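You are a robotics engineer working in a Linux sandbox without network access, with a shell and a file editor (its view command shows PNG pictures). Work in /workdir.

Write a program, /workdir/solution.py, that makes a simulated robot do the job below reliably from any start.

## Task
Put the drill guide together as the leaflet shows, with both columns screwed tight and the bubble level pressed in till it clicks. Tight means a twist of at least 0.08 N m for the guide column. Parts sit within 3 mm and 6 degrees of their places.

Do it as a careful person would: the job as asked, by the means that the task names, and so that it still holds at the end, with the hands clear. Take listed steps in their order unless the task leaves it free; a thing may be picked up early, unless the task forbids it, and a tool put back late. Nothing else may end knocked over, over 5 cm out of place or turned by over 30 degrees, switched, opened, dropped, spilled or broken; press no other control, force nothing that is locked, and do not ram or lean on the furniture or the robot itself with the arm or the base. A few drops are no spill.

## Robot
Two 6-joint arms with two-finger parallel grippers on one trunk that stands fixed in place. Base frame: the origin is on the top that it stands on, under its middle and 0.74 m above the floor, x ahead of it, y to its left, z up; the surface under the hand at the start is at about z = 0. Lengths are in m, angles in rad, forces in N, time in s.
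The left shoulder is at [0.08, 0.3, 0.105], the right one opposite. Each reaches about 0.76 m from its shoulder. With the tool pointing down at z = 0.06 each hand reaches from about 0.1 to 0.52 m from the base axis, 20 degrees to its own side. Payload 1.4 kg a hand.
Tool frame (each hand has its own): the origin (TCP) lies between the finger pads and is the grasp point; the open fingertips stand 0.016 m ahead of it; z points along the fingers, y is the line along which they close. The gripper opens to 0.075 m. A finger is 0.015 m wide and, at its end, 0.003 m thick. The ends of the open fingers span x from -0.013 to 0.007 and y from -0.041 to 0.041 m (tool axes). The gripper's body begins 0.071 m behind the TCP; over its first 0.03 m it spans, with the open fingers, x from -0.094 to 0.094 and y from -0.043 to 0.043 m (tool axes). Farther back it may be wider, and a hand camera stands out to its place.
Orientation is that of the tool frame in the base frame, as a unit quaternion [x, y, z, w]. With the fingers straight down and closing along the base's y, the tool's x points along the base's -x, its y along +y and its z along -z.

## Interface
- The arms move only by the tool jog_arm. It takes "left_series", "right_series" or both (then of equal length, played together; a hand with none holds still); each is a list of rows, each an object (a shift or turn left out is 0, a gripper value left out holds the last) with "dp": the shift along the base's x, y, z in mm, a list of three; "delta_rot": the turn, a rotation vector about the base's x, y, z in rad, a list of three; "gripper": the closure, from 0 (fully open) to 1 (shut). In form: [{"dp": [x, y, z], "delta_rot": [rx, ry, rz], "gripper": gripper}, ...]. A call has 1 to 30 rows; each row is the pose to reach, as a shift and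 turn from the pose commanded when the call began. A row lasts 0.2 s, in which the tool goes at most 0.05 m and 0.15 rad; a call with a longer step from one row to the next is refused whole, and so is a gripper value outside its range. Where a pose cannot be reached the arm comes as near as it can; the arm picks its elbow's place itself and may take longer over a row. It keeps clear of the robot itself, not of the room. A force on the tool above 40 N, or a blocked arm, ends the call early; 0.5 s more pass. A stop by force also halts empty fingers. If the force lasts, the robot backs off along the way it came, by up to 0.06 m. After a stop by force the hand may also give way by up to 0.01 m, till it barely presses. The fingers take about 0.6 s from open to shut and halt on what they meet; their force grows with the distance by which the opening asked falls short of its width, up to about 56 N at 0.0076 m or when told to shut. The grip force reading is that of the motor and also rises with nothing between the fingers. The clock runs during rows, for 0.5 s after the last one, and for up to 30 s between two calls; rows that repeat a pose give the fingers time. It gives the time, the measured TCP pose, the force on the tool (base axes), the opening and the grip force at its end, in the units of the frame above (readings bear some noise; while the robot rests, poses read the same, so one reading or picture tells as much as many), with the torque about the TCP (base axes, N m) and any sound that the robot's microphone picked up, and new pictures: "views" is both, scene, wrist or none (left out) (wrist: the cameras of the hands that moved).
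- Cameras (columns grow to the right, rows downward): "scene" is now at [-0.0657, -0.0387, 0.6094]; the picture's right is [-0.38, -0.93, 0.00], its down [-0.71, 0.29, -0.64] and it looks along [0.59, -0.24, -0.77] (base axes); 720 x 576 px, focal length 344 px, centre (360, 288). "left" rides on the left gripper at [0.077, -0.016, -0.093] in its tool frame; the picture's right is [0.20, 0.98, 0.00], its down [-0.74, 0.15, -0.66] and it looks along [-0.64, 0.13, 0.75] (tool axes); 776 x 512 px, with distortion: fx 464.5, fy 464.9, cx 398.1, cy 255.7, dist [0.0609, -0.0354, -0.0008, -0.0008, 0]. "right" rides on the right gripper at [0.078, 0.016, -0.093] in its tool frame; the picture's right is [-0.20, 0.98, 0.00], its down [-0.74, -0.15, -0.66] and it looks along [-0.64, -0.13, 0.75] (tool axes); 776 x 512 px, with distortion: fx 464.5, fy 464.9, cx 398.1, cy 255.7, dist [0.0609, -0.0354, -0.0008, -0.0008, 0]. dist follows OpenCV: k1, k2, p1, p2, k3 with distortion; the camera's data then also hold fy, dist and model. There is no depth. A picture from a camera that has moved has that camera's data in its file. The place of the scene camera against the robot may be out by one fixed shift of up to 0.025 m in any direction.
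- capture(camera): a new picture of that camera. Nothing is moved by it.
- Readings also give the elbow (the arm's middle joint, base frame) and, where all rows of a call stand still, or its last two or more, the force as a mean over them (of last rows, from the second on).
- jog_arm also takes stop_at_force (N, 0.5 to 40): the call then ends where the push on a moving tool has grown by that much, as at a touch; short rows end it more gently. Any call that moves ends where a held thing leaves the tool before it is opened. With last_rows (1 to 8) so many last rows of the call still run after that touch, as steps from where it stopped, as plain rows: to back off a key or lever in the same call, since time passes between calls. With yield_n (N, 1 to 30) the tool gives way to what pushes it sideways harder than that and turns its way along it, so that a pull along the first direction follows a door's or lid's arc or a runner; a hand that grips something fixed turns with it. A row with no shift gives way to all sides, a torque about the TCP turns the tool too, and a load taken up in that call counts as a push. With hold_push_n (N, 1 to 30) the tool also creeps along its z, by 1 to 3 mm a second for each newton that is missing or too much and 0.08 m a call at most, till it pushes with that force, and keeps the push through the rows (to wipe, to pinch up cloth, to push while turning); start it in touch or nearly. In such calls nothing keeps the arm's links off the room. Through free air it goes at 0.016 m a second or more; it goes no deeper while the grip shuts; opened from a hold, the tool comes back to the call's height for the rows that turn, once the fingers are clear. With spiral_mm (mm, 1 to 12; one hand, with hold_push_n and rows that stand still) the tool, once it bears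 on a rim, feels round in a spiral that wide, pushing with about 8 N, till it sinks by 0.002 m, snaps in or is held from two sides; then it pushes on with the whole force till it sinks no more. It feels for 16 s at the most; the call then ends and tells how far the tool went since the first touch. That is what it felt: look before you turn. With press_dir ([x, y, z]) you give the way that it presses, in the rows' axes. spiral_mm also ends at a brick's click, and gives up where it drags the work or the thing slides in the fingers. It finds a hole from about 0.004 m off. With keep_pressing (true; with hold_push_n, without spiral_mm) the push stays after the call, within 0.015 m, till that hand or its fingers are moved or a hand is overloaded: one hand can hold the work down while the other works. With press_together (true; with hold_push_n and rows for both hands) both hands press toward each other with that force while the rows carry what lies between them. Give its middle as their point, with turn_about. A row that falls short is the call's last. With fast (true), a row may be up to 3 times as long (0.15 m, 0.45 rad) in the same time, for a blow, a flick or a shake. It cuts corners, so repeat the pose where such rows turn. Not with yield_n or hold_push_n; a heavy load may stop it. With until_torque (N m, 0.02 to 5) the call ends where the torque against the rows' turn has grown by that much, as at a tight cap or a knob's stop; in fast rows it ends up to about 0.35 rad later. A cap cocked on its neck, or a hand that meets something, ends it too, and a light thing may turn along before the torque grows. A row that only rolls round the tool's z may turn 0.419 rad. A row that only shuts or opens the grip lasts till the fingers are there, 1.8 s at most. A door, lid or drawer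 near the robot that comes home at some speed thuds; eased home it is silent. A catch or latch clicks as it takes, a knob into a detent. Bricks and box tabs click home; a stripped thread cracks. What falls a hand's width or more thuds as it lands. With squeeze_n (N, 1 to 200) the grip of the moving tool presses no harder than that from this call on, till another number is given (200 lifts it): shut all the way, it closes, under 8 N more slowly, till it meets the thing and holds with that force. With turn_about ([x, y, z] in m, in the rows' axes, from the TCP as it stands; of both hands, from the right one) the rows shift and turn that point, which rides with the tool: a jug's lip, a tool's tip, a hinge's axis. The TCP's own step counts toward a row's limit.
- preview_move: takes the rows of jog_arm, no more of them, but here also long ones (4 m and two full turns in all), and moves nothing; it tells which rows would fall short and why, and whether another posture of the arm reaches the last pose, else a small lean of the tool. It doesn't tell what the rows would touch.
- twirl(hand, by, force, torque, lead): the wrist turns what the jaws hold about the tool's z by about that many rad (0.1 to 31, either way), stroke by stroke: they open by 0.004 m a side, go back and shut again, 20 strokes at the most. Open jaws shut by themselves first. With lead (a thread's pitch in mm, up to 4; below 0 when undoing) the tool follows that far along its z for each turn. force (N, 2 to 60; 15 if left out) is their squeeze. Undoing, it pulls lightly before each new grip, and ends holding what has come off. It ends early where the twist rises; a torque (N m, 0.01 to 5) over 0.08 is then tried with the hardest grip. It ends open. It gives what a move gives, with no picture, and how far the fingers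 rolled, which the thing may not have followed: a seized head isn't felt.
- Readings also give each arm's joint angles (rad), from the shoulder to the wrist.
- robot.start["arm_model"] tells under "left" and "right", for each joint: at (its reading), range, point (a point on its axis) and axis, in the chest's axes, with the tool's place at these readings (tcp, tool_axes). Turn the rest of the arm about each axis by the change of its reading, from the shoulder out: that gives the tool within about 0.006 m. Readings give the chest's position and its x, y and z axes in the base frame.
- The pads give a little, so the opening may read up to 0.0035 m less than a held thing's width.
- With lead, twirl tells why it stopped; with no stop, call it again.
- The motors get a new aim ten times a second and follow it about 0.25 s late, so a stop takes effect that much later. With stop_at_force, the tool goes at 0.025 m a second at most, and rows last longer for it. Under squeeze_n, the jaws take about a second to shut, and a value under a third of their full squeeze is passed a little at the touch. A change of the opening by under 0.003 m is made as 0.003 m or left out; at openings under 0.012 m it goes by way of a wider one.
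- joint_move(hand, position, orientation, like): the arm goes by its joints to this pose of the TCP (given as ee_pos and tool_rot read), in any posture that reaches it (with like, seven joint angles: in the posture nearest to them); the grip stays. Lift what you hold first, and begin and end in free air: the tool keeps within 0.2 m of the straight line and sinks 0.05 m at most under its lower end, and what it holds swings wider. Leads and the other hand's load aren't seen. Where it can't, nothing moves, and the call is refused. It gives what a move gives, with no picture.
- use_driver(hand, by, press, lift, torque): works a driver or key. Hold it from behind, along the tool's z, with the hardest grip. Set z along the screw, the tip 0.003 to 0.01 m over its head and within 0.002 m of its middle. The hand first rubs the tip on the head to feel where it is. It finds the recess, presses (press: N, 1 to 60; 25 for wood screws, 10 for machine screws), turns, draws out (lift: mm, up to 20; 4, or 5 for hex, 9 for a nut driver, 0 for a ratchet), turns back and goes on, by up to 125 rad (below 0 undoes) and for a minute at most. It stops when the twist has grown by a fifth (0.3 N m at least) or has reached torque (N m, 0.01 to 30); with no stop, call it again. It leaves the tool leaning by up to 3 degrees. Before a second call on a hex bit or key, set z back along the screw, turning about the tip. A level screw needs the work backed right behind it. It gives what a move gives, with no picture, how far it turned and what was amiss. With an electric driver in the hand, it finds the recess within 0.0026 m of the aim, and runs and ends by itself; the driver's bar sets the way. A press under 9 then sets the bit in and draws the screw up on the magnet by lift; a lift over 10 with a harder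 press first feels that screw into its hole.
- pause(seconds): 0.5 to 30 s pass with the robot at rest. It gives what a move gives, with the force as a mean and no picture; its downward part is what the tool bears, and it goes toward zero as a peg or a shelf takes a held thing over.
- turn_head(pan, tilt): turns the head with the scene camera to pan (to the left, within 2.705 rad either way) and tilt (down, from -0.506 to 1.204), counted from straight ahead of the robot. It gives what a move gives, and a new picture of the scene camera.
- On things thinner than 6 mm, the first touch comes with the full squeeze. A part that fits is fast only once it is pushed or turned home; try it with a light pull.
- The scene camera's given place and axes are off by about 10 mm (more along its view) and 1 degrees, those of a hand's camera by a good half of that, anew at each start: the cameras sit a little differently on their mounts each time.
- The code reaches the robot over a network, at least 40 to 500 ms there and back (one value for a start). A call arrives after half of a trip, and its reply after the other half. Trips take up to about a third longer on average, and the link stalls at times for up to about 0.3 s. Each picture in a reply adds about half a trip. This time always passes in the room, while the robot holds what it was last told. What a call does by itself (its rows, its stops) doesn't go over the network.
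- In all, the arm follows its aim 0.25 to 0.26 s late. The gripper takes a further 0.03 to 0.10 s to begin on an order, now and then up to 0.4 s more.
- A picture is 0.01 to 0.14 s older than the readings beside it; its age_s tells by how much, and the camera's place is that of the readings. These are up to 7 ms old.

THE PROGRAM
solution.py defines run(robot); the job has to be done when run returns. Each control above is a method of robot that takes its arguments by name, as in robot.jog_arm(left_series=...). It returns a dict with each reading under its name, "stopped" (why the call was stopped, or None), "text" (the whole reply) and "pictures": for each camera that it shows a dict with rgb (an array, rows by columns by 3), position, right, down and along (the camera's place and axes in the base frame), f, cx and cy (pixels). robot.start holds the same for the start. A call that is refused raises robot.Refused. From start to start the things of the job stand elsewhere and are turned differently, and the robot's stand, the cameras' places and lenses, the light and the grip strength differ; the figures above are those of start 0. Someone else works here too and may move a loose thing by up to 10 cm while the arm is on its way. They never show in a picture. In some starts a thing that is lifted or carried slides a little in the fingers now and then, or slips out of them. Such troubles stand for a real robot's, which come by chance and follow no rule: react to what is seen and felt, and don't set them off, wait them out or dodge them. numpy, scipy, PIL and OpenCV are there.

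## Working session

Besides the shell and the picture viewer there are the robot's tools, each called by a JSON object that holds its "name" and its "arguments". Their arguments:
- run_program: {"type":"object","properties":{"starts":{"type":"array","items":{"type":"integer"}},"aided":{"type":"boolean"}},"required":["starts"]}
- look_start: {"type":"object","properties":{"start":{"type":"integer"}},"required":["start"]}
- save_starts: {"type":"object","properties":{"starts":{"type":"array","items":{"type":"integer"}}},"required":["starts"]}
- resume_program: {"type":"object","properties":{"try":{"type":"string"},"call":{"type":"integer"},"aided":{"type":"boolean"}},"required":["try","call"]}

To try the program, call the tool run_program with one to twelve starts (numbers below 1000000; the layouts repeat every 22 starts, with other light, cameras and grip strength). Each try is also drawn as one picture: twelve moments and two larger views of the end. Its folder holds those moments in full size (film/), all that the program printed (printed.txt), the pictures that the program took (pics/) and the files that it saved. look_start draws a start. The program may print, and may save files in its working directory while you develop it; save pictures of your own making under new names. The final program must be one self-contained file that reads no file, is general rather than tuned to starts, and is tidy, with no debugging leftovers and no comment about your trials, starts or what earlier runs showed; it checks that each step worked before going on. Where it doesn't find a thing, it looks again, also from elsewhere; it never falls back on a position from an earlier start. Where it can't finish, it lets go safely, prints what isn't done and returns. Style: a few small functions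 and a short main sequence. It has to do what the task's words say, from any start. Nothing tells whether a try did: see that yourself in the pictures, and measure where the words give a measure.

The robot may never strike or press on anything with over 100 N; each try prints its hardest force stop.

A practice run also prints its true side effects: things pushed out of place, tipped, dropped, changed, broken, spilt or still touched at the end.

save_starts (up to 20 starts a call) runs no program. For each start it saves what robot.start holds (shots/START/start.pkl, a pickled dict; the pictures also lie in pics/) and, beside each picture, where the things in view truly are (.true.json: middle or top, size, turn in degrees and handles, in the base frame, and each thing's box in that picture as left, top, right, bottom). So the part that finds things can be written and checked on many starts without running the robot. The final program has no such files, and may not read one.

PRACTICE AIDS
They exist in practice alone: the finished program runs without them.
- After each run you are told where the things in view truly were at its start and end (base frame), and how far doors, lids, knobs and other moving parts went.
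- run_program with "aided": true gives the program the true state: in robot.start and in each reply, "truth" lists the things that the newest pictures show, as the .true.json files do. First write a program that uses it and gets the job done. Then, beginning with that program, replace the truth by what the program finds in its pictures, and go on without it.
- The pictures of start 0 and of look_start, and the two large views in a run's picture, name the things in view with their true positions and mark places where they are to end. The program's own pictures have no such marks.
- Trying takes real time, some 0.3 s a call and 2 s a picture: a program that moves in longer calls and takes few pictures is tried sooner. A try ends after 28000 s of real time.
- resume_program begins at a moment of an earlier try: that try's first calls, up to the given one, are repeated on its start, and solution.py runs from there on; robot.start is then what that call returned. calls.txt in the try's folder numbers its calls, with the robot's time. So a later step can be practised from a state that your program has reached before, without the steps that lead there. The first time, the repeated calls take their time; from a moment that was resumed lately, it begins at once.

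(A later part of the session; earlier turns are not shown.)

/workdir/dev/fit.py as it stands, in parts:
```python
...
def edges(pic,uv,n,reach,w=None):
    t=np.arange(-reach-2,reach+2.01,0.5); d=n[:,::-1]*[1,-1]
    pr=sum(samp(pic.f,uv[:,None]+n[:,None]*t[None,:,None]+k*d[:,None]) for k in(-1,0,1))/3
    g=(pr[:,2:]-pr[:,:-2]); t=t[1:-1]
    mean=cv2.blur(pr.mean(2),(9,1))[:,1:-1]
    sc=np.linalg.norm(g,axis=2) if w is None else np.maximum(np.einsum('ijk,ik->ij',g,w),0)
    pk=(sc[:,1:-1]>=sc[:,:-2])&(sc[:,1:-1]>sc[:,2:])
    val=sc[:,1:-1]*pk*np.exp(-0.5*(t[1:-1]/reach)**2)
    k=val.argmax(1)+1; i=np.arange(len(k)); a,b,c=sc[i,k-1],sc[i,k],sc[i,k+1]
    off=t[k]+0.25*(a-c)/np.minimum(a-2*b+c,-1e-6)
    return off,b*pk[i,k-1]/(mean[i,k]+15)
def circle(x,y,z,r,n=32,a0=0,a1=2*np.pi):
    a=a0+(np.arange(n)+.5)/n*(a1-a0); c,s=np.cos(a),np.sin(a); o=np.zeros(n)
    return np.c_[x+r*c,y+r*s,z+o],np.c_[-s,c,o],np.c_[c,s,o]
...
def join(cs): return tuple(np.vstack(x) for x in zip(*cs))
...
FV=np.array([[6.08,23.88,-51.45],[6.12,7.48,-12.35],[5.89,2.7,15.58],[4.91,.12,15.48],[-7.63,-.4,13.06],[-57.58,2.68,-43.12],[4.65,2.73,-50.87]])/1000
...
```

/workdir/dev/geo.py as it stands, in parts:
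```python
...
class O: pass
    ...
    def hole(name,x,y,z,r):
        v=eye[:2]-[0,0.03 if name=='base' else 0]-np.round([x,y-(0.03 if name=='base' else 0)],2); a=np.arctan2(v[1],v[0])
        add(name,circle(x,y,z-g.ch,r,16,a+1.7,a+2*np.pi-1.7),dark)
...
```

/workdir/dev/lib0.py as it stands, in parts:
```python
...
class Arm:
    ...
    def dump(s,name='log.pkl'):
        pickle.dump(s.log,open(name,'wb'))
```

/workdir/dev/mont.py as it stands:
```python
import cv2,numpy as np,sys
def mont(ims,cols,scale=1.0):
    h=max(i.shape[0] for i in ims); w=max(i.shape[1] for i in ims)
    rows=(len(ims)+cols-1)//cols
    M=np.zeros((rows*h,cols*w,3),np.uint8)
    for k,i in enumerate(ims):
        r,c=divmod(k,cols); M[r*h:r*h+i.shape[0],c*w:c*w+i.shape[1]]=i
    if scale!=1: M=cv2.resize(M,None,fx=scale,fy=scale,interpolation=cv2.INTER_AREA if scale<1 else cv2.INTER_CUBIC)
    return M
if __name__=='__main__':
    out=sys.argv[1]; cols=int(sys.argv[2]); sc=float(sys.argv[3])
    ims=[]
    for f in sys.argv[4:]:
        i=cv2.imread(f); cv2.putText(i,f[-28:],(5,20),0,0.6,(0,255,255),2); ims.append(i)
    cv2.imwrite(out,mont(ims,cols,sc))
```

```bash
cd /workdir; df -h . | tail -1
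mkdir -p src; cat > src/a_geom.py <<'E'
"""Puts the drill guide together with the right arm, guided by its hand camera.

Each picture is matched with a model of the kit, edge by edge. That gives the true pose of the
hand, of the parts and of the part in the fingers, so every move is aimed by what is seen.
"""
import cv2
import numpy as np
from scipy.spatial.transform import Rotation

MM = 0.001
DEG = np.pi / 180
UP = np.array([0.0, 0.0, 1.0])


class Trouble(Exception):
    """A step cannot be finished."""


# ---------------------------------------------------------------- poses

def rotation(vector):
    return cv2.Rodrigues(np.asarray(vector, float))[0]


def rotvec(matrix):
    return Rotation.from_matrix(matrix).as_rotvec()


def pose(place=(0, 0, 0), turn=np.eye(3)):
    result = np.eye(4)
    result[:3, :3], result[:3, 3] = turn, place
    return result


def upright(x, y, z, yaw=0.0):
    return pose((x, y, z), rotation(yaw * UP))


def inverse(frame):
    return pose(-frame[:3, :3].T @ frame[:3, 3], frame[:3, :3].T)


def carry(frame, points):
    return np.asarray(points) @ frame[:3, :3].T + frame[:3, 3]


def unit(vectors):
    return vectors / (np.linalg.norm(vectors, axis=-1, keepdims=True) + 1e-12)


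def heading(frame):
    return np.arctan2(frame[1, 0], frame[0, 0])


def aim(azimuth, lean):
    """Tool axes: fingers down, leaned towards the azimuth, closing level and across it."""
    return rotation(azimuth * UP) @ rotation((0, -lean, 0)) @ np.diag([-1.0, 1.0, -1.0])


E
cat > src/b_shapes.py <<'E'
# ---------------------------------------------------------------- shapes

# How the colour changes from inside a part to outside it; zero allows any change.
DARK, PALE, ANY = (0.58, 0.58, 0.58), (-0.58, -0.58, -0.58), (0.0, 0.0, 0.0)
TEAL, ORANGE, YELLOW = (0.85, -0.35, -0.35), (-0.6, 0.55, 0.55), (-0.4, -0.3, 0.9)


def edge_rows(points, along, outward, tint, comb=0.0):
    """Edge samples, one per row: point, tangent, outward direction, tint, coil pitch."""
    columns = [np.broadcast_to(c, points.shape) for c in (points, along, outward, tint)]
    return np.hstack(columns + [np.full((len(points), 1), comb)])


class Block:
    """An upright prism with rounded corners, given in mm; a rod if it is all corner."""

    def __init__(self, radius, low, high, tint, at=(0, 0), half=None, bevel=0.0, comb=0.0, gap=3.0):
        self.radius, self.low, self.high = radius * MM, low * MM, high * MM
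        self.tint, self.bevel, self.comb, self.gap = tint, bevel * MM, comb * MM, gap * MM
        self.at = np.array(at) * MM
        self.core = np.array(half or (radius, radius)) * MM - self.radius
        self.rim, self.out = self.trace()
        angles = np.arange(24) * np.pi / 12
        walls = np.c_[np.cos(angles), np.sin(angles)]
        self.faces = np.r_[np.c_[walls, np.zeros(24)], [UP, -UP]]
        self.extent = np.r_[walls @ self.at + np.abs(walls) @ self.core + self.radius, self.high, -self.low]

    def trace(self):
        """Points round the prism and their outward normals."""
        count = 4 * max(4, int(np.ceil(np.pi / 2 * self.radius / self.gap))) if self.radius else 0
        angles = (np.arange(count) + 0.5) * 2 * np.pi / max(count, 1)
        out = [np.c_[np.cos(angles), np.sin(angles)]]
        rim = [np.sign(out[0]) * self.core + self.radius * out[0]]
        for normal in np.r_[np.eye(2), -np.eye(2)]:
            span = np.abs(normal[::-1]) * self.core
            count = int(2 * span.max() / self.gap)
            steps = (np.arange(count)[:, None] + 0.5) * 2 / max(count, 1) - 1
            rim.append(normal * (self.core + self.radius) + steps * span)
            out.append(np.tile(normal, (count, 1)))
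        return [np.pad(np.vstack(rows), ((0, 0), (0, 1))) for rows in ([r + self.at for r in rim], out)]

    def edges(self, eye):
        """The outline seen from the eye, and the creases of an unbevelled block."""
        rows = [self.sides(eye)]
        along = np.cross(UP, self.out)
        for height, sign in ((self.high, 1), (self.low, -1)):
            points = self.rim + height * UP
            front = ((eye - points) * self.out).sum(1)
            above = sign * (eye[2] - height)
            flat = (np.abs(front) > abs(above))[:, None]
            points = points - self.bevel * np.where(flat, self.out, sign * UP)
            outward = unit(self.out + sign * UP)
            rows.append(edge_rows(points, along, outward, self.tint)[(front > 0) != (above > 0)])
            if above > 0 and not self.bevel:
                rows.append(edge_rows(points, along, outward, ANY)[front > 0])
        return np.vstack(rows)

    def sides(self, eye):
        count = max(2, int((self.high - self.low) / self.gap))
        heights = np.linspace(self.low + self.bevel + MM, self.high - self.bevel - MM, count)
        rows = []
        for sign in (1, -1):
            centre = self.at
            for _ in range(3):
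                sight = eye[:2] - centre
                graze = np.arccos(min(0.99, self.radius / np.linalg.norm(sight)))
                angle = np.arctan2(sight[1], sight[0]) + sign * graze
                normal = np.array([np.cos(angle), np.sin(angle), 0.0])
                centre = self.at + np.sign(normal[:2]) * self.core
            foot = np.r_[centre, 0] + self.radius * normal
            rows.append(edge_rows(foot + heights[:, None] * UP, UP, normal, self.tint, self.comb))
        return np.vstack(rows)

    def hides(self, eye, points, margin):
        """Whether the block, grown by the margin, lies between the eye and each point."""
        room = self.extent + margin - self.faces @ eye
        rate = (points - eye) @ self.faces.T
        cross = room / np.where(np.abs(rate) < 1e-9, 1e-9, rate)
        enter = np.where(rate < -1e-9, cross, 0).max(1)
        return enter < np.where(rate < -1e-9, 1, cross).min(1)

    def distance(self, points):
        level = np.linalg.norm(np.maximum(np.abs(points[:, :2] - self.at) - self.core, 0), axis=1) - self.radius
        upward = np.maximum(points[:, 2] - self.high, self.low - points[:, 2])
        return np.where((level > 0) & (upward > 0), np.hypot(level, upward), np.maximum(level, upward))


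class Hole(Block):
    """The bevelled mouth of a bore in a top face."""

    def __init__(self, radius, height, at=(0, 0), bevel=1.0):
        super().__init__(radius, height - bevel, height, DARK, at, bevel=bevel, gap=2.0)

    def edges(self, eye):
        above = eye[2] - self.high
        front = ((eye - self.rim) * self.out).sum(1)
        points = self.rim + np.where((front > above)[:, None], self.high * UP + self.bevel * self.out, self.low * UP)
        steep = above > 0.2 * np.linalg.norm(eye[:2] - self.at)
        return edge_rows(points, np.cross(UP, self.out), self.out, DARK)[:len(points) * steep]


class Body:
    """Something rigid, with its pose in its parent's frame."""

    def __init__(self, name, parent=None, local=np.eye(4), blocks=(), holes=()):
        self.name, self.parent, self.local = name, parent, local.copy()
        self.blocks, self.holes = blocks, holes

    @property
    def world(self):
        return self.parent.world @ self.local if self.parent else self.local

    def chain(self):
        return [self] + (self.parent.chain() if self.parent else [])

    def attach(self, parent, world=None):
        world = self.world if world is None else world
        self.parent, self.local = parent, inverse(parent.world) @ world if parent else world

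    def edges(self, eye):
        """Edge samples in the body's frame that its own blocks leave in view."""
        rows = np.vstack([block.edges(eye) for block in self.blocks])
        for block in self.blocks:
            rows = rows[~block.hides(eye, rows[:, :3], -0.5 * MM - block.bevel / 2)]
        return np.vstack([rows] + [hole.edges(eye) for hole in self.holes])


class Fingers(Body):
    """Both fingers, in the tool's frame."""

    # outer root, outer knee, outer tip, near and far corner of the pad's tip, far and near corner of its root
    CORNERS = MM * np.array([[6.1, 23.9, -51.5], [6.1, 7.5, -12.4], [5.9, 2.7, 15.6], [4.9, 0.1, 15.5],
                             [-7.6, -0.4, 13.1], [-57.6, 2.7, -43.1], [4.7, 2.7, -50.9]])
    ROOT = MM * np.array([[10, 0, -62], [10, 28, -62], [-70, 0, -62], [-50, 28, -62], [10, 28, -48]])
    width = 0.075

    def placed(self, points, side):
        return (points + (0, self.width / 2, 0)) * (1, side, 1)

    def hulls(self):
        parts = self.CORNERS[1:5], np.r_[self.CORNERS[[0, 1, 3, 4, 5, 6]], self.ROOT]
        return [self.placed(part, side) for part in parts for side in (1, -1)]

    def edges(self, eye):
        rows = []
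        for side in (1, -1):
            corners = self.placed(self.CORNERS, side)
            lines = [(0, 1, 14), (1, 2, 6), (2, 3, 2)]
            if side * eye[1] < self.width / 2 - 4 * MM:
                lines += [(3, 4, 4), (4, 5, 16)]
            for first, last, count in lines:
                start, along = corners[first], corners[last] - corners[first]
                outward = unit(np.cross(along, start - eye))
                outward *= np.sign(outward @ (start - corners.mean(0)))
                points = start + np.linspace(0.12, 0.88, count)[:, None] * along
                rows.append(edge_rows(points, unit(along), outward, DARK))
        return np.vstack(rows)


E
cat > src/c_kit.py <<'E'
# ---------------------------------------------------------------- the kit (mm)

BOARD_TOP, PLATE_TOP, STUD_TOP = 12, 30, 42
STUDS, PIN_HOLES, RECESS = ((48, 0), (-48, 0)), ((24, 36), (-24, 36)), (0, -34)

SHAPES = {
    "board": ([Block(0, 0, BOARD_TOP, PALE, half=(250, 110), gap=6),
               Block(4, BOARD_TOP, 22, DARK, (-215, -62), (16, 16)),
               Block(4, BOARD_TOP, 26, DARK, (-140, -62), (35, 12))], []),
    "base": ([Block(10, 12, PLATE_TOP, TEAL, half=(75, 50))]
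             + [Block(3.9, PLATE_TOP, STUD_TOP, ANY, at, bevel=1.0) for at in STUDS],
             [Hole(9.4, PLATE_TOP), Hole(9.5, PLATE_TOP, RECESS)] + [Hole(6.4, PLATE_TOP, at) for at in PIN_HOLES]),
    "bushing": ([Block(9, 0, 15, YELLOW, bevel=1.0, gap=2), Block(12.5, 15, 27, YELLOW, bevel=0.3, gap=2)],
                [Hole(4.3, 27, bevel=1.7)]),
    "pin": ([Block(6, 0, 42, DARK, bevel=1.0, gap=1.5)], []),
    "level": ([Block(9, 0, 14, YELLOW, bevel=0.8, gap=1.5)], []),
    "column": ([Block(8, 0, 150, ANY, bevel=1.2, gap=2)], []),
    "spring": ([Block(11.5, 0, 70, DARK, bevel=0.8, comb=5.5, gap=2)], []),
    "carriage": ([Block(12.5, 0, 24, ORANGE, half=(66, 19))], [Hole(8.3, 24, at) for at in STUDS + ((0, 0),)]),
    "stand": ([Block(26, 0, 62, ANY)], []),
    "spindle": ([Block(4, 0, 62, DARK, bevel=2.0, gap=2), Block(8, 62, 91, ANY, bevel=0.8, gap=2),
                 Block(14, 91, 98, DARK, bevel=0.8, gap=2), Block(8.6, 98, 126, DARK, bevel=0.8, gap=2)], []),
}

# Where the parts are packed on the board: only the places to look at first.
PACKING = {"base": [(0, 30, 12)], "bushing": [(-215, -62, 12)], "pin": [(-117, -62, 12), (-163, -62, 12)],
           "level": [(140, -68, 12)], "column": [(-150, 65, 12), (-225, 65, 12)],
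           "spring": [(-123, 2, 12), (-188, 2, 12)], "carriage": [(180, -12, 12)],
           "stand": [(200, 68, 12)], "spindle": [(200, 68, 16)]}


class Kit:
    """The board and all the parts."""

    def __init__(self):
        self.board = Body("board", None, np.eye(4), *SHAPES["board"])
        self.parts = {name: [Body(name, self.board, pose(np.array(at) * MM), *SHAPES[name]) for at in places]
                      for name, places in PACKING.items()}
        self.base = self.parts["base"][0]
        self.bodies = [self.board] + [part for parts in self.parts.values() for part in parts]


E
cat > src/d_vision.py <<'E'
# ---------------------------------------------------------------- seeing

def sample(image, pixels):
    pixels = pixels.astype(np.float32)
    return cv2.remap(image, pixels[..., 0], pixels[..., 1], cv2.INTER_LINEAR, borderMode=cv2.BORDER_REPLICATE)


def doubt(tilt, yaw, across, height):
    """How far a pose may be off: about its x, y and z in degrees, then along them in mm."""
    return np.array([tilt * DEG, tilt * DEG, yaw * DEG, across * MM, across * MM, height * MM]) + 1e-7


class View:
    """An undistorted picture of the hand camera, and the fitting of bodies to it."""

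    def __init__(self, picture, camera, fingers):
        self.camera, self.fingers = camera, fingers
        self.focal = np.array([picture["f"], picture.get("fy", picture["f"])])
        self.centre = np.array([picture["cx"], picture["cy"]])
        lens = np.array([[self.focal[0], 0, self.centre[0]], [0, self.focal[1], self.centre[1]], [0, 0, 1]])
        bend = np.array(picture.get("dist", np.zeros(5)))
        rgb = cv2.undistort(picture["rgb"], lens, bend)
        self.rgb = cv2.GaussianBlur(rgb.astype(np.float32), (0, 0), 0.7)
        self.frame = (cv2.undistort(np.full(rgb.shape[:2], 255, np.uint8), lens, bend) == 255).astype(np.uint8)
        self.frame = cv2.erode(self.frame, np.ones((9, 9)), borderValue=0)
        self.frame[-50:] = 0
        self.clear = self.frame * (1 - self.finger_mask())
        self.support = {}

    def project(self, points):
        return np.clip(points[..., :2] / np.maximum(points[..., 2:], MM) * self.focal + self.centre, -5000, 5000)

    def finger_mask(self):
        mask = np.zeros_like(self.frame)
        for hull in self.fingers.hulls():
            pixels = self.project(carry(inverse(self.camera.local), hull))
            cv2.fillConvexPoly(mask, cv2.convexHull(np.int32(np.round(pixels))), 1)
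        return cv2.dilate(mask, np.ones((7, 7)))

    def outline(self, body, others):
        """The body's edge samples that are in sight."""
        eye = self.camera.world[:3, 3]
        rows = body.edges(carry(inverse(body.world), eye))
        if not len(rows):
            return rows
        points = carry(inverse(self.camera.world) @ body.world, rows[:, :3])
        free = self.frame if body is self.fingers else self.clear
        rows = rows[(points[:, 2] > 0.02) & (sample(free, self.project(points)[None])[0] > 0)]
        for other in others:
            if other is not body and len(rows):
                into = inverse(other.world)
                points = carry(into @ body.world, rows[:, :3])
                margin = -0.7 * MM if other.name in ("board", "base") else 0.7 * MM
                rows = rows[~np.any([b.hides(carry(into, eye), points, margin) for b in other.blocks], axis=0)]
        return rows

    def pixels(self, body, rows):
        """Where edge samples lie in the picture, their outward normals, and pixels per metre along them."""
        to_camera = inverse(self.camera.world) @ body.world
        pixels, ahead, outside = (self.project(carry(to_camera, rows[:, :3] + 1e-4 * step))
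                                  for step in (0, rows[:, 3:6], rows[:, 6:9]))
        normals = unit((ahead - pixels)[:, ::-1] * (1, -1))
        normals *= np.where(((outside - pixels) * normals).sum(1) < 0, -1, 1)[:, None]
        return pixels, normals, np.linalg.norm(ahead - pixels, axis=1) * 1e4

    def match(self, body, rows, reach):
        """The nearest fitting edge across each sample: its pixel, the normal and a weight."""
        pixels, normals, scale = self.pixels(body, rows)
        steps = np.arange(-reach - 2, reach + 2.1, 0.5)
        line = pixels[:, None] + normals[:, None] * steps[None, :, None]
        along = normals[:, None, ::-1] * (1, -1)
        if rows[:, 12].any():
            pitch = (rows[:, 12] * scale)[:, None, None]
            profile = np.min([sample(self.rgb, line + k * pitch * along) for k in np.linspace(-0.5, 0.5, 9)], axis=0)
        else:
            profile = np.mean([sample(self.rgb, line + k * along) for k in (-1.5, 0, 1.5)], axis=0)
        change, steps = profile[:, 2:] - profile[:, :-2], steps[1:-1]
        tinted = np.maximum(np.einsum("ijk,ik->ij", change, rows[:, 9:12]), 0)
        slope = np.where(rows[:, 9:12].any(1)[:, None], tinted, np.linalg.norm(change, axis=2))
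        peaks = (slope[:, 1:-1] >= slope[:, :-2]) & (slope[:, 1:-1] > slope[:, 2:])
        best = (slope[:, 1:-1] * peaks * np.exp(-0.5 * (steps[1:-1] / reach) ** 2)).argmax(1) + 1
        index = np.arange(len(rows))
        before, top, after = (slope[index, best + k] for k in (-1, 0, 1))
        offset = steps[best] + np.clip(0.25 * (before - after) / np.minimum(before - 2 * top + after, -1e-6), -1, 1)
        contrast = top * peaks[index, best - 1] / (profile[index, best + 1].mean(1) + 20)
        return pixels + normals * offset[:, None], normals, np.clip((contrast - 0.02) / 0.08, 0, 1)

    def misfit(self, body, rows, found, normals, movers):
        """Each sample's distance from its edge in pixels, and how it changes as the movers move."""
        points = carry(body.world, rows[:, :3])
        seen = carry(inverse(self.camera.world), points)
        error = ((self.project(seen) - found) * normals).sum(1)
        pull = normals * self.focal / seen[:, 2:]
        pull = np.c_[pull, -(pull * seen[:, :2]).sum(1) / seen[:, 2]] @ self.camera.world[:3, :3].T
        rates = np.zeros((len(rows), 6 * len(movers)))
        for k, mover in enumerate(movers):
            sign = (mover in body.chain()) - (mover in self.camera.chain())
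            if sign:
                local = pull @ mover.world[:3, :3]
                rates[:, 6 * k:6 * k + 6] = sign * np.c_[np.cross(carry(inverse(mover.world), points), local), local]
        return error, rates

    def fit(self, bodies, doubts, reaches, others=None):
        """Moves the doubted bodies so that the edges of the bodies lie on those of the picture."""
        others = bodies if others is None else others
        movers = list(doubts)
        start = [mover.local for mover in movers]
        prior = np.concatenate([doubts[mover] for mover in movers]) ** -2
        shift = np.zeros(len(prior))
        for reach in reaches:
            outlines = [(body, self.outline(body, others)) for body in bodies]
            matches = [(body, rows, *self.match(body, rows, reach)) for body, rows in outlines if len(rows)]
            spread = max(0.6, reach / 4)
            for _ in range(4):
                stiffness, push = np.diag(prior), prior * shift
                for body, rows, found, normals, weight in matches:
                    error, rates = self.misfit(body, rows, found, normals, movers)
                    weight = weight / (spread ** 2 + error ** 2) / (1 + (error / spread / 3) ** 2) / 3
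                    stiffness = stiffness + rates.T @ (rates * weight[:, None])
                    push = push + rates.T @ (error * weight)
                shift = shift - np.linalg.solve(stiffness, push)
                for mover, local, step in zip(movers, start, shift.reshape(-1, 6)):
                    mover.local = local @ pose(step[3:], rotation(step[:3]))
        self.support.update({body: (0, 0.0) for body in bodies})
        for body, rows, found, normals, weight in matches:
            hits = (np.abs(self.misfit(body, rows, found, normals, [])[0]) < 1.2) & (weight > 0.1)
            self.support[body] = len(rows), hits.mean()

    def shows(self, body, share=0.55):
        count, hits = self.support.get(body, (0, 0.0))
        return count >= 15 and hits >= share

    def scan(self, body, others, span, yaws=(0.0,), step=3 * MM):
        """The level pose near the body's own at which its outline best parts the colours, and that score."""
        tint = np.array(body.blocks[0].tint, np.float32)
        shade = cv2.GaussianBlur(np.log(self.rgb + 12) @ tint, (0, 0), 1.5)
        eye, to_camera = self.camera.world[:3, 3], inverse(self.camera.world)
        ticks = np.arange(-int(span / step), int(span / step) + 1) * step
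        shifts = np.stack(np.meshgrid(ticks, ticks, [0.0]), -1).reshape(-1, 3)
        tiles = np.round(shifts / 0.04)
        best = -np.inf, body.world
        for yaw in yaws:
            for tile in np.unique(tiles, axis=0):
                turned = body.world @ upright(0, 0, 0, yaw)
                near = shifts[(tiles == tile).all(1)]
                rows = body.edges(carry(inverse(turned), eye - near.mean(0)))
                rows = rows[(rows[:, 9:12].astype(np.float32) == tint).all(1)]
                rows = rows[::max(1, len(rows) // 60)]
                points, along = carry(turned, rows[:, :3]), rows[:, 3:6] @ turned[:3, :3].T
                across = unit(np.cross(along, points + near.mean(0) - eye))
                across *= np.sign((across * (rows[:, 6:9] @ turned[:3, :3].T)).sum(1))[:, None]
                inside, outside = (self.project(carry(to_camera, points + side * step * across + near[:, None]))
                                   for side in (-0.8, 0.8))
                seen = sample(self.clear, inside) * sample(self.clear, outside)
                gain = np.clip((sample(shade, outside) - sample(shade, inside)) / 0.35, -0.5, 1) * seen
                score = gain.sum(1) / (0.6 * seen.sum(1) + 0.4 * len(rows))
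                if score.max() > best[0]:
                    best = score.max(), pose(near[score.argmax()]) @ turned
        return best


E
cat > src/e_arm.py <<'E'
# ---------------------------------------------------------------- the arm

JOINTS = [0, 1, 3, 4, 5, 6]
FULL_OPENING = 0.075


class Linkage:
    """The right arm's joints."""

    def __init__(self, start):
        model, chest = start["arm_model"]["right"], np.array(start["chest position"])
        self.zero, self.limits = np.array(model["at"])[JOINTS], np.array(model["range"])[JOINTS]
        self.points, self.axes = np.array(model["point"])[JOINTS] + chest, unit(np.array(model["axis"])[JOINTS])
        self.tool = pose(model["tcp"] + chest, Rotation.from_matrix(np.array(model["tool_axes"]).T).as_matrix())

    def forward(self, angles):
        """The tool's pose, and a point on each joint's axis with that axis."""
        link, points, axes = np.eye(4), [], []
        for point, axis, angle in zip(self.points, self.axes, angles - self.zero):
            points.append(carry(link, point))
            axes.append(link[:3, :3] @ axis)
            turn = rotation(axis * angle)
            link = link @ pose(point - turn @ point, turn)
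        return link @ self.tool, np.array(points), np.array(axes)

    def solve(self, goal, angles):
        """Joint angles for a tool pose and their least distance from a limit, below zero if out of reach."""
        for _ in range(40):
            tool, points, axes = self.forward(angles)
            error = np.r_[goal[:3, 3] - tool[:3, 3], rotvec(goal[:3, :3] @ tool[:3, :3].T)]
            if np.abs(error).max() < 1e-4:
                return angles, np.minimum(angles - self.limits[:, 0], self.limits[:, 1] - angles).min()
            rates = np.r_[np.cross(axes, tool[:3, 3] - points).T, axes.T]
            step = np.linalg.solve(rates.T @ rates + 1e-5 * np.eye(6), rates.T @ error)
            angles = angles + step * min(1, 0.4 / np.abs(step).max())
        return angles, -1.0


class Arm:
    """Moves the right hand. `tool` is its true pose: the reading, corrected by the latest picture."""

    def __init__(self, robot):
        self.robot, self.linkage = robot, Linkage(robot.start)
        self.tool = Body("tool")
        self.fingers = Fingers("fingers", self.tool)
        self.offset, self.skew = np.zeros(3), np.eye(3)
        self.take(robot.start)
        picture = robot.start["pictures"]["right"]
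        axes = Rotation.from_matrix(np.array([picture["right"], picture["down"], picture["along"]]).T)
        self.camera = Body("camera", self.tool, inverse(self.read) @ pose(picture["position"], axes.as_matrix()))

    def take(self, reply):
        self.reply = reply
        self.read = pose(reply["right_ee_pos"], Rotation.from_quat(reply["right_tool_rot"]).as_matrix())
        self.angles = np.array(reply["right_joint angles"])[JOINTS]
        self.force = np.array(reply["right_wrist_force"])
        self.fingers.width = reply["right_width"]
        self.tool.local = pose(self.read[:3, 3] + self.offset, self.skew @ self.read[:3, :3])

    def learn(self):
        """Keeps the difference between the seen and the read pose for the moves to come."""
        self.offset = self.tool.local[:3, 3] - self.read[:3, 3]
        self.skew = self.tool.local[:3, :3] @ self.read[:3, :3].T

    def as_read(self, goal):
        return pose(goal[:3, 3] - self.offset, self.skew.T @ goal[:3, :3])

    def picture(self):
        return View(self.robot.capture(camera="right")["pictures"]["right"], self.camera, self.fingers)

    def jog(self, rows, **options):
        self.take(self.robot.jog_arm(right_series=rows, **options))
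        return not self.reply["stopped"]

    def steps(self, goals, stride):
        """Poses as read, close enough together for rows, along straight lines through the goals."""
        poses = [self.read]
        for goal in map(self.as_read, goals):
            start = poses[-1]
            shift, turn = goal[:3, 3] - start[:3, 3], rotvec(goal[:3, :3] @ start[:3, :3].T)
            count = int(max(np.linalg.norm(shift) / stride, np.linalg.norm(turn) / 0.12)) + 1
            poses += [pose(start[:3, 3] + shift * k / count, rotation(turn * k / count) @ start[:3, :3])
                      for k in range(1, count + 1)]
        return poses

    def reaches(self, poses):
        angles = self.angles
        for goal in poses:
            angles, margin = self.linkage.solve(goal, angles)
            if margin < 0.005:
                return False
        return True

    def move(self, *goals, stride=0.025, **options):
        """Takes the tool through true poses; tells whether nothing stopped it."""
        poses = self.steps(goals, stride)
        if not self.reaches(poses[1:]):
            raise Trouble("a pose is out of reach")
        for first in range(0, len(poses) - 1, 29):
            start = poses[first]
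            rows = [{"dp": list((p[:3, 3] - start[:3, 3]) / MM), "delta_rot": list(rotvec(p[:3, :3] @ start[:3, :3].T))}
                    for p in poses[first + 1:first + 30]]
            if not self.jog(rows + rows[-1:], **options):
                return False
        return True

    def shift(self, vector, **options):
        return self.move(pose(vector) @ self.tool.world, **options)

    def open(self, width):
        self.jog([{"gripper": float(np.clip(1 - width / FULL_OPENING, 0, 1))}] * 2)

    def grip(self, force):
        self.jog([{"gripper": 1.0}] * 4, squeeze_n=force)


E
cat > dev/dbg.py <<'E'

# ======================= dev harness =======================
import pickle, os, time, sys
np.set_printoptions(linewidth=220,suppress=True,precision=2)
LOG=[]; NPIC=[0]; OUT=[]
def say(*a):
    OUT.append(' '.join(str(x) for x in a))
def overlay(view,bodies,others=None,z=1):
    im=(255*(view.rgb[:,:,::-1].clip(0,255)/255.)**0.7).astype(np.uint8)
    if z!=1: im=cv2.resize(im,None,fx=z,fy=z,interpolation=cv2.INTER_CUBIC)
    for b in bodies:
        rows=view.outline(b,[o for o in (others or bodies) if o.blocks])
        if not len(rows): continue
        px,n,_=view.pixels(b,rows); f,_,w=view.match(b,rows,2); e=np.abs(((f-px)*n).sum(1))
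        for u,ok in zip(px,(e<1.2)&(w>.1)): cv2.circle(im,tuple(np.int32(np.round(((u+.5)*z-.5)*16))),14,(0,255,0) if ok else (0,0,255),-1,cv2.LINE_AA,4)
    return im[::-1,::-1].copy()
def fmt(T): return f"{np.round(T[:3,3]*1000,1)} r{np.round(rotvec(T[:3,:3])/DEG,1)}"
class Spy:
    def __init__(s,robot): s._r=robot; s.start=robot.start; s.Refused=robot.Refused; s.n=0
    def __getattr__(s,name):
        f=getattr(s._r,name)
        def call(**kw):
            r=f(**kw); s.n+=1
            if name=='capture': NPIC[0]+=1; s.truth=r.get('truth'); return r
            if 'right_ee_pos' not in r: say(f'  [{s.n}] {name}',r['text']); return r
            extra=[l for l in r['text'].split('\n') if not l.startswith(('left_','right_','chest','head','time_s','right joints','stops so'))]
            rows=kw.get('right_series'); d=''
            if rows: d=f"n{len(rows)} dp{np.round(rows[-1].get('dp',[0,0,0]),1)} dr{np.round(np.array(rows[-1].get('delta_rot',[0,0,0]))/DEG,1)}"+(f" g{rows[-1]['gripper']:.2f}" if 'gripper' in rows[-1] else '')
            o={k:(np.round(v,3) if not isinstance(v,str) else v) for k,v in kw.items() if k!='right_series'}
            say(f"  [{s.n}] t{r['time_s']:.0f} {name if name!='jog_arm' else ''}{d} {' '.join(f'{k}={v}' for k,v in o.items())} -> {np.round(np.array(r['right_ee_pos'])*1000,1)} F{np.array(r['right_wrist_force'])} M{np.array(r['right_moment'])} w{r['right_width']*1000:.1f} gf{r['right_finger_force']}",*(['>>']+extra if extra else []))
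            return r
        return call
def record(view,arm,kit,tag,before=None):
    bodies=kit.bodies
    im=overlay(view,bodies+[arm.fingers]); cv2.putText(im,f'{NPIC[0]} {tag}',(5,25),0,0.7,(0,255,255),2)
    cv2.imwrite(f'v{NPIC[0]:03d}.jpg',im,[cv2.IMWRITE_JPEG_QUALITY,85])
    LOG.append(dict(n=NPIC[0],tag=tag,before=before,after=state(arm,kit),read=arm.read,q=arm.angles,w=arm.fingers.width,truth=getattr(arm.robot,'truth',None)))
    say(f"  pic{NPIC[0]} {tag} tcp{np.round(arm.tool.world[:3,3]*1000,1)} off{np.round(arm.offset*1000,1)} sk{np.round(rotvec(arm.skew)/DEG,1)} "+' '.join(f"{b.name[:4]}{c}/{h:.2f}" for b,(c,h) in view.support.items() if c>=10))
def state(arm,kit):
    al=kit.bodies+[arm.tool,arm.camera]
    return [(b.name,al.index(b.parent) if b.parent else None,b.local.copy()) for b in al]
def finish():
    open('trace.txt','w').write('\n'.join(OUT)+'\n'); pickle.dump(LOG,open('log.pkl','wb'))
E
cat > dev/t1.py <<'E'
import sys,glob; exec(''.join(open(f).read() for f in sorted(glob.glob('/workdir/src/[a-e]_*.py')))+open('/workdir/dev/dbg.py').read())
from mont import mont
class R: pass
ims=[]
for n,i0 in [('004_start17',8)]+[(f'005_start{s}',8) for s in (2,3,6,15,39)]:
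    L=pickle.load(open(f'/workdir/runs/{n}/log.pkl','rb')); r=R(); r.start=pickle.load(open('/workdir/shots/0/start.pkl','rb'))
    arm=Arm(r); kit=Kit(); l=L[i0]
    def setl(l): arm.take({'right_ee_pos':l['pos'],'right_tool_rot':Rotation.from_matrix(l['rot']).as_quat(),'right_joint angles':np.insert(l['q'],2,0),'right_wrist_force':l['F'],'right_width':l['w']}); return View(l['pic'],arm.camera,arm.fingers)
    t=time.time(); v=setl(l); v.fit([arm.fingers],{arm.camera:doubt(.5,.5,4,8)},(40,30,20,12,6,4,3,2),[]); t1=time.time()
    v=setl(l); kit.board.local=upright(.405,-.135,0)
    sc,T=v.scan(kit.base,[],.12,np.arange(-12,13,4)*DEG,5*MM); kit.board.local=T@inverse(kit.base.local); t2=time.time()
    v.fit([kit.base],{arm.tool:doubt(4,4,4,4),kit.board:doubt(0,3,10,0)},(25,20,12,8,5,3,2)); 
    v.fit(kit.bodies,{arm.tool:doubt(1,1,2,2),kit.board:doubt(0,1,2,0)},(5,3,2)); arm.learn(); t3=time.time()
    print(n,fmt(arm.camera.local),round(sc,2),fmt(kit.board.local),' '.join(f"{b.name[:4]}{c}/{h:.2f}" for b,(c,h) in v.support.items() if c>=10),np.round([t1-t,t2-t1,t3-t2],2))
    if n=='004_start17':
        for i in (25,32,36,39):
            v=setl(L[i]); v.fit(kit.bodies,{arm.tool:doubt(1,1,3,3)},(16,10,6,3,2)); ims.append(overlay(v,kit.bodies))
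cv2.imwrite('/workdir/dev/m1.png',mont(ims,2))
E
cd dev; python3 t1.py
```

```text
/dev/vda        252G  1.8G   80G   3% /
004_start17 [ 75.2  18.4 -92.6] r[-29.7 -36.4  96.9] 0.82 [ 402.6 -131.9    0. ] r[-0.  -0.   3.2] base311/0.82 boar38/0.97 colu14/1.00 spri17/1.00 carr93/1.00 stan64/0.98 [0.03 0.71 0.1 ]
005_start2 [ 69.2  18.1 -94.1] r[-29.2 -36.   96.5] 0.7 [ 400.4 -144.3   -0. ] r[-0.  -0.  -3.3] base234/0.90 boar41/0.98 carr68/0.99 stan58/1.00 [0.03 0.82 0.08]
005_start3 [ 75.6  13.4 -91.5] r[-28.9 -36.3  96.3] 0.75 [ 410.9 -147.7    0. ] r[-0.  -0.   0.6] base266/0.85 boar45/0.98 carr68/0.94 stan61/1.00 [0.04 1.11 0.14]
005_start6 [ 69.1   9.5 -84.2] r[-29.3 -35.9  97.1] 0.71 [ 401.5 -149.3   -0. ] r[-0. -0. -4.] base227/0.89 boar44/0.98 carr49/0.88 stan39/1.00 [0.04 1.12 0.1 ]
005_start15 [  82.5   13.8 -103.1] r[-30.1 -36.2  96.6] 0.79 [ 405.  -142.1    0. ] r[ 0.  -0.   3.1] base292/0.82 boar43/0.98 colu20/0.95 spri13/1.00 carr99/1.00 stan78/1.00 [0.04 0.75 0.09]
005_start39 [ 79.4  17.7 -89.8] r[-29.6 -35.8  96.5] 0.87 [ 401.8 -131.6    0. ] r[-0.  -0.   3.1] base332/0.82 boar42/0.93 colu18/0.94 spri26/0.73 carr93/0.99 stan73/0.92 [0.04 0.87 0.1 ]
```

View /workdir/dev/m1.png

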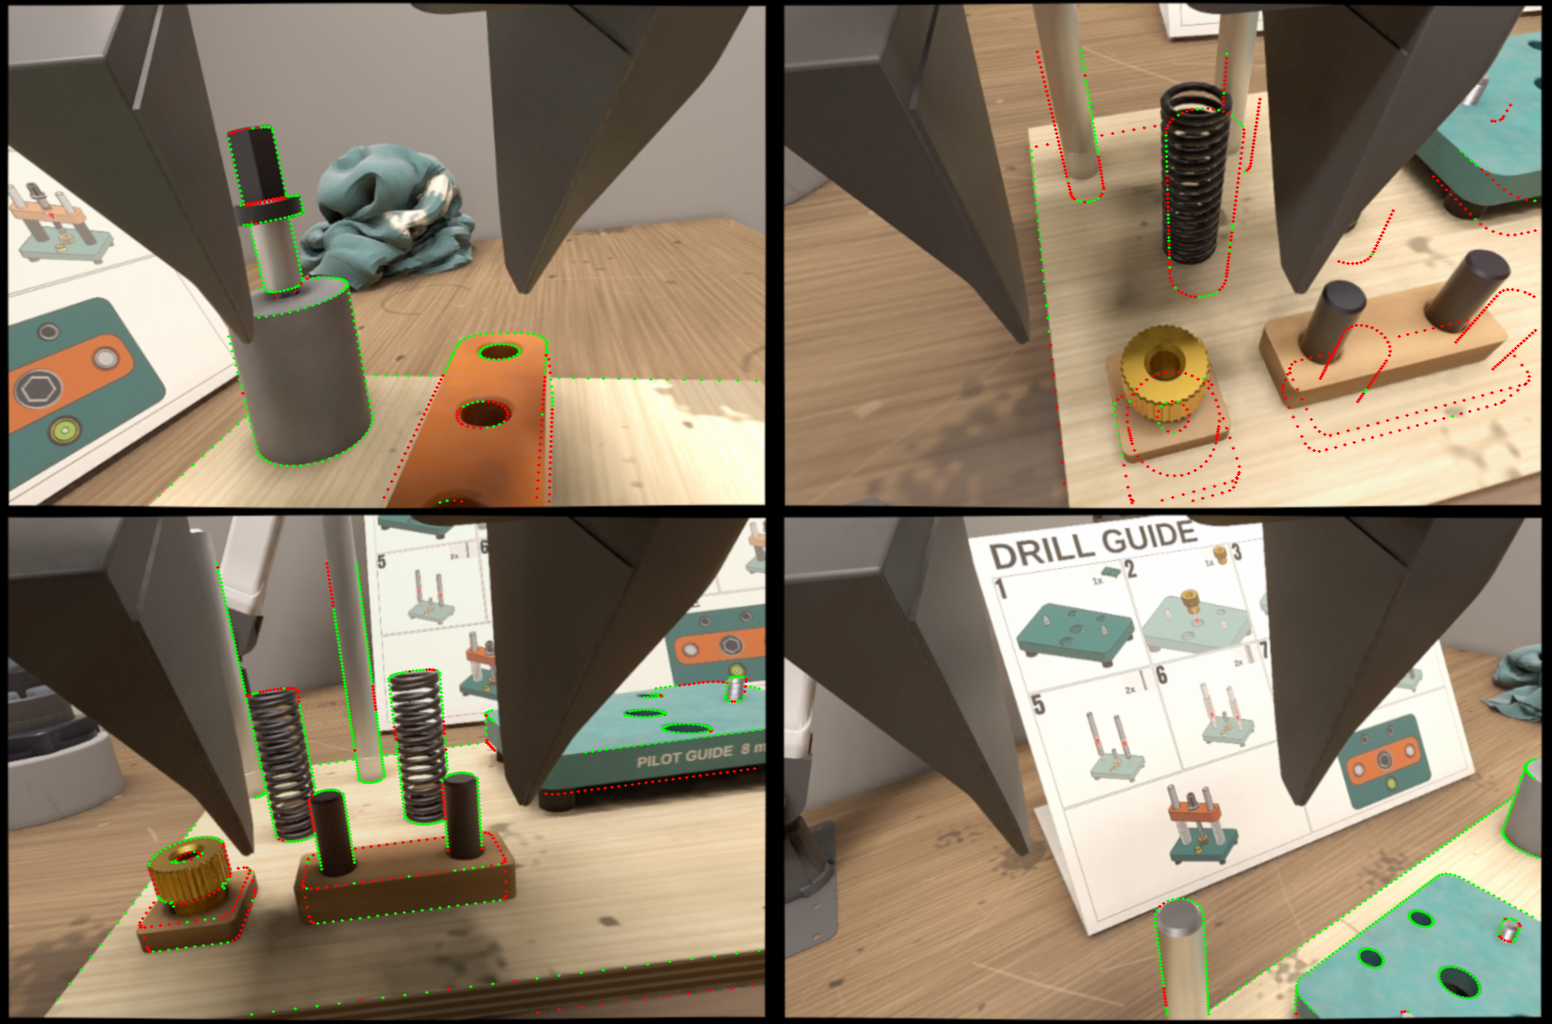

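```bash
cd /workdir; python3 - <<'E'
import re
s=open('src/c_kit.py').read()
s=s.replace("Block(4, BOARD_TOP, 22, DARK, (-215, -62), (16, 16))","Block(4, BOARD_TOP, 21, DARK, (-215, -62), (17, 17))").replace("(-140, -62), (35, 12))","(-140, -62), (38, 12))").replace("Block(10, 12, PLATE_TOP","Block(10, 14, PLATE_TOP")
open('src/c_kit.py','w').write(s)
E
cat > src/f_cell.py <<'E'
# ---------------------------------------------------------------- hand and eye together

SURVEY = (((0.41, -0.13, 0.12), 80, 10), ((0.35, -0.16, 0.12), 85, 5), ((0.26, -0.18, 0.12), 85, 5))


class Cell:
    """The arm and the kit, and what is known of them."""

    def __init__(self, robot):
        self.arm, self.kit = Arm(robot), Kit()
        self.held, self.grasp = None, None

    def survey(self):
        arm, kit = self.arm, self.kit
        arm.move(pose((0.40, -0.22, 0.13), aim(60 * DEG, 10 * DEG)))
        seen, read = [], []
        for place, azimuth, lean in SURVEY:
            arm.move(pose(place, aim(azimuth * DEG, lean * DEG)))
            if not seen:
                arm.picture().fit([arm.fingers], {arm.camera: doubt(0.5, 0.5, 4, 8)}, (40, 30, 20, 12, 6, 4, 3, 2), [])
                view = arm.picture()
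                kit.board.local = upright(0.405, -0.135, 0)
                _, found = view.scan(kit.base, [], 0.12, np.arange(-12, 13, 4) * DEG, 5 * MM)
                kit.board.local = found @ inverse(kit.base.local)
                view.fit([kit.base], {arm.tool: doubt(4, 4, 4, 4), kit.board: doubt(0, 3, 10, 0)}, (25, 20, 12, 8, 5, 3, 2))
                arm.learn()
            self.look(wide=True)
            seen.append(arm.tool.world[:3, 3])
            read.append(arm.read[:3, 3])
            self.align(np.array(seen), np.array(read))

    def align(self, seen, read):
        """Turns and shifts the map so that the seen places of the tool agree with the read ones."""
        a, b = ((p - p.mean(0)) @ (1, 1j, 0) for p in (seen, read))
        turn = upright(0, 0, 0, np.angle(np.vdot(a, b) + 1e-9))
        change = pose((read.mean(0) - carry(turn, seen.mean(0))) * (1, 1, 0)) @ turn
        for body in (self.kit.board, self.arm.tool):
            body.local = change @ body.local
        self.arm.learn()

    def look(self, wide=False, doubts=None):
        arm, kit = self.arm, self.kit
        view = arm.picture()
        loose = {b: doubt(0, 0.5, 0.7, 0) for b in kit.bodies if b.parent is kit.board}
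        loose[arm.tool] = doubt(1, 1, 6, 4) if wide else doubt(0.6, 0.6, 2, 2)
        if self.held:
            self.held.local = self.grasp
            loose[self.held] = doubt(2, 0.5, 0.5, 0.5)
        loose.update(doubts or {})
        if wide:
            view.fit(kit.bodies, {arm.tool: loose[arm.tool]}, (30, 22, 16, 10))
        view.fit(kit.bodies, loose, (10, 7, 4, 3, 2))
        arm.learn()
        return view


E
cat > dev/x1.py <<'E'
_look=Cell.look
def look(s,*a,tag='',**k):
    b=state(s.arm,s.kit); v=_look(s,*a,**k); record(v,s.arm,s.kit,tag,b)
    if s.held: say('     held',fmt(s.held.world),'inhand',fmt(s.held.local),'d',fmt(inverse(s.grasp)@s.held.local))
    return v
Cell.look=look
def pick(c,part,h,az,lean,G,width,force,lift,pre=0.03):
    arm=c.arm; R=aim(az*DEG,lean*DEG)
    def goal(up=0): return pose(carry(part.world,(0,0,h*MM))+up*UP-R@np.array(G)*MM,R)
    arm.open(width*MM); arm.move(goal(pre)); c.look(tag='pre',wide=True)
    arm.move(goal(pre/2)); c.look(tag='pre2')
    arm.move(goal(),stride=.01); c.look(tag='at')
    say('   grasp err',fmt(inverse(goal())@arm.tool.world))
    arm.grip(force); c.look(tag='shut',doubts={part:doubt(2,1,1,.5)})
    part.attach(arm.tool); c.held=part; c.grasp=part.local.copy(); say('   grasp',fmt(part.local))
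    arm.shift(lift*MM*UP,stride=.01); c.look(tag='lift')
def over(c,part,spot):
    T=part.world; ax=T[:3,2]; turn=rotation(np.cross(ax,UP))
    return pose(spot,turn)@pose(-T[:3,3])@c.arm.tool.world
def insert(c,part,at,mouth,depth,extra=1.5,force=12):
    arm=c.arm; base=c.kit.base
    spot=lambda h: carry(base.world,np.array([*at,mouth+h])*MM)
    arm.move(over(c,part,spot(25))); c.look(tag='over',wide=True)
    for k in range(5):
        arm.move(over(c,part,spot(2.5)),stride=.008); c.look(tag='servo')
        e=part.world[:3,3]-spot(2.5); say('   err',np.round(e*1000,2),np.round(part.world[:2,2]/DEG,2))
        if np.linalg.norm(e[:2])<.3*MM: break
    arm.shift(-(part.world[2,3]-spot(-depth-extra)[2])*UP,stride=.003,stop_at_force=force); c.look(tag='down')
    say('   rel',fmt(inverse(base.world)@part.world))
def release(c,part,width,up):
    arm=c.arm; arm.open(width*MM); part.attach(c.kit.base); c.held=None
    c.look(tag='open',doubts={part:doubt(2,0,1,3)}); say('   rel',fmt(part.local))
    arm.shift(up*MM*UP); c.look(tag='up',doubts={part:doubt(2,0,1,3)}); say('   rel',fmt(part.local))
E
cat > dev/x2.py <<'E'
def main(robot):
    c=Cell(robot); arm=c.arm; kit=c.kit; c.survey(); say('board',fmt(kit.board.local))
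    p=kit.parts['bushing'][0]; pick(c,p,23.5,80,0,(-1.5,0,9),45,30,60)
    arm.move(pose((.33,-.2,.11),aim(80*DEG,0)))
    insert(c,p,(0,0),30,15); release(c,p,40,50)
    for p,at in zip(kit.parts['pin'],PIN_HOLES):
        arm.move(pose((.33,-.2,.12),aim(80*DEG,0)))
        pick(c,p,33,80,0,(-2,0,6),30,30,60)
        insert(c,p,at,30,14); release(c,p,28,50)
    p=kit.parts['level'][0]
    arm.move(pose((.48,-.2,.1),aim(40*DEG,18*DEG)))
    pick(c,p,13,30,18,(-1,0,10),36,30,70)
    arm.move(pose((.44,-.16,.1),aim(75*DEG,18*DEG)))
    insert(c,p,RECESS,30,7); release(c,p,30,30)
    arm.open(0.004)
    R=aim(75*DEG,0); top=lambda h: pose(carry(p.world,(0,0,(15+h)*MM))-R@np.array([0,0,.0155]),R)
    arm.move(top(6)); c.look(tag='above'); arm.move(top(2)); 
    for k in range(8):
        arm.shift(-2*MM*UP); c.look(tag='press')
    arm.shift(.04*UP); arm.open(.06); c.look(tag='end',doubts={p:doubt(2,0,1,3)}); say('   rel',fmt(p.local))
def run(robot):
    try: main(Spy(robot))
    finally: finish()
E
cat src/[a-f]_*.py dev/dbg.py dev/x1.py dev/x2.py > solution.py
```

```text
(no output)
```

{"name": "run_program", "arguments": {"starts": [17]}}

```text
start 17: the program crashed; ended at 71 s after 61 calls; force stops 0; side effects: none; picture: runs/006_start17/film.png
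truly, at the start (base frame, m): drill guide base middle [0.4, -0.105, 0.033], turned 0.0 degrees; guide bushing middle [0.185, -0.197, 0.026], turned 0.0 degrees; fence pin middle [0.237, -0.197, 0.033], turned 0.0 degrees; fence pin middle [0.283, -0.197, 0.033], turned 0.0 degrees; return spring middle [0.212, -0.133, 0.047], turned 0.0 degrees; return spring middle [0.277, -0.133, 0.047], turned 0.0 degrees; guide carriage middle [0.58, -0.147, 0.024], turned 0.0 degrees; drill spindle middle [0.6, -0.066, 0.079], turned 0.0 degrees; bubble level middle [0.54, -0.203, 0.02], turned 0.0 degrees; guide column middle [0.175, -0.07, 0.087], turned 0.0 degrees; guide column middle [0.25, -0.07, 0.087], turned 0.0 degrees; drill guide leaflet middle [0.479, 0.143, 0.133], turned -7.0 degrees; drill guide parts board middle [0.4, -0.135, 0.013], turned 0.0 degrees; bit stand middle [0.6, -0.067, 0.043], turned 0.0 degrees
truly, at the end (base frame, m): drill guide base middle [0.4, -0.105, 0.033], turned 0.0 degrees; guide bushing middle [0.4, -0.105, 0.041], turned 0.0 degrees; fence pin middle [0.237, -0.197, 0.033], turned 0.0 degrees; fence pin middle [0.424, -0.069, 0.049], turned 0.0 degrees; return spring middle [0.212, -0.133, 0.047], turned 0.0 degrees; return spring middle [0.277, -0.133, 0.047], turned 0.0 degrees; guide carriage middle [0.58, -0.147, 0.024], turned 0.0 degrees; drill spindle middle [0.6, -0.066, 0.079], turned 0.0 degrees; bubble level middle [0.54, -0.203, 0.02], turned 0.0 degrees; guide column middle [0.175, -0.07, 0.087], turned 0.0 degrees; guide column middle [0.25, -0.07, 0.087], turned 0.0 degrees; drill guide parts board middle [0.4, -0.135, 0.013], turned 0.0 degrees; bit stand middle [0.6, -0.067, 0.043], turned 0.0 degrees; drill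 guide leaflet middle [0.479, 0.143, 0.133], turned -7.0 degrees
Traceback (most recent call last):
  File "solution.py", line 691, in run
    try: main(Spy(robot))
         ~~~~^^^^^^^^^^^^
  File "solution.py", line 678, in main
    insert(c,p,at,30,14); release(c,p,28,50)
                          ~~~~~~~^^^^^^^^^^^
  File "solution.py", line 669, in release
    arm.shift(up*MM*UP); c.look(tag='up',doubts={part:doubt(2,0,1,3)}); say('   rel',fmt(part.local))
    ~~~~~~~~~^^^^^^^^^^
  File "solution.py", line 529, in shift
    return self.move(pose(vector) @ self.tool.world, **options)
           ~~~~~~~~~^^^^^^^^^^^^^^^^^^^^^^^^^^^^^^^^^^^^^^^^^^^
  File "solution.py", line 519, in move
    raise Trouble("a pose is out of reach")
<run_path>.Trouble: a pose is out of reach
```

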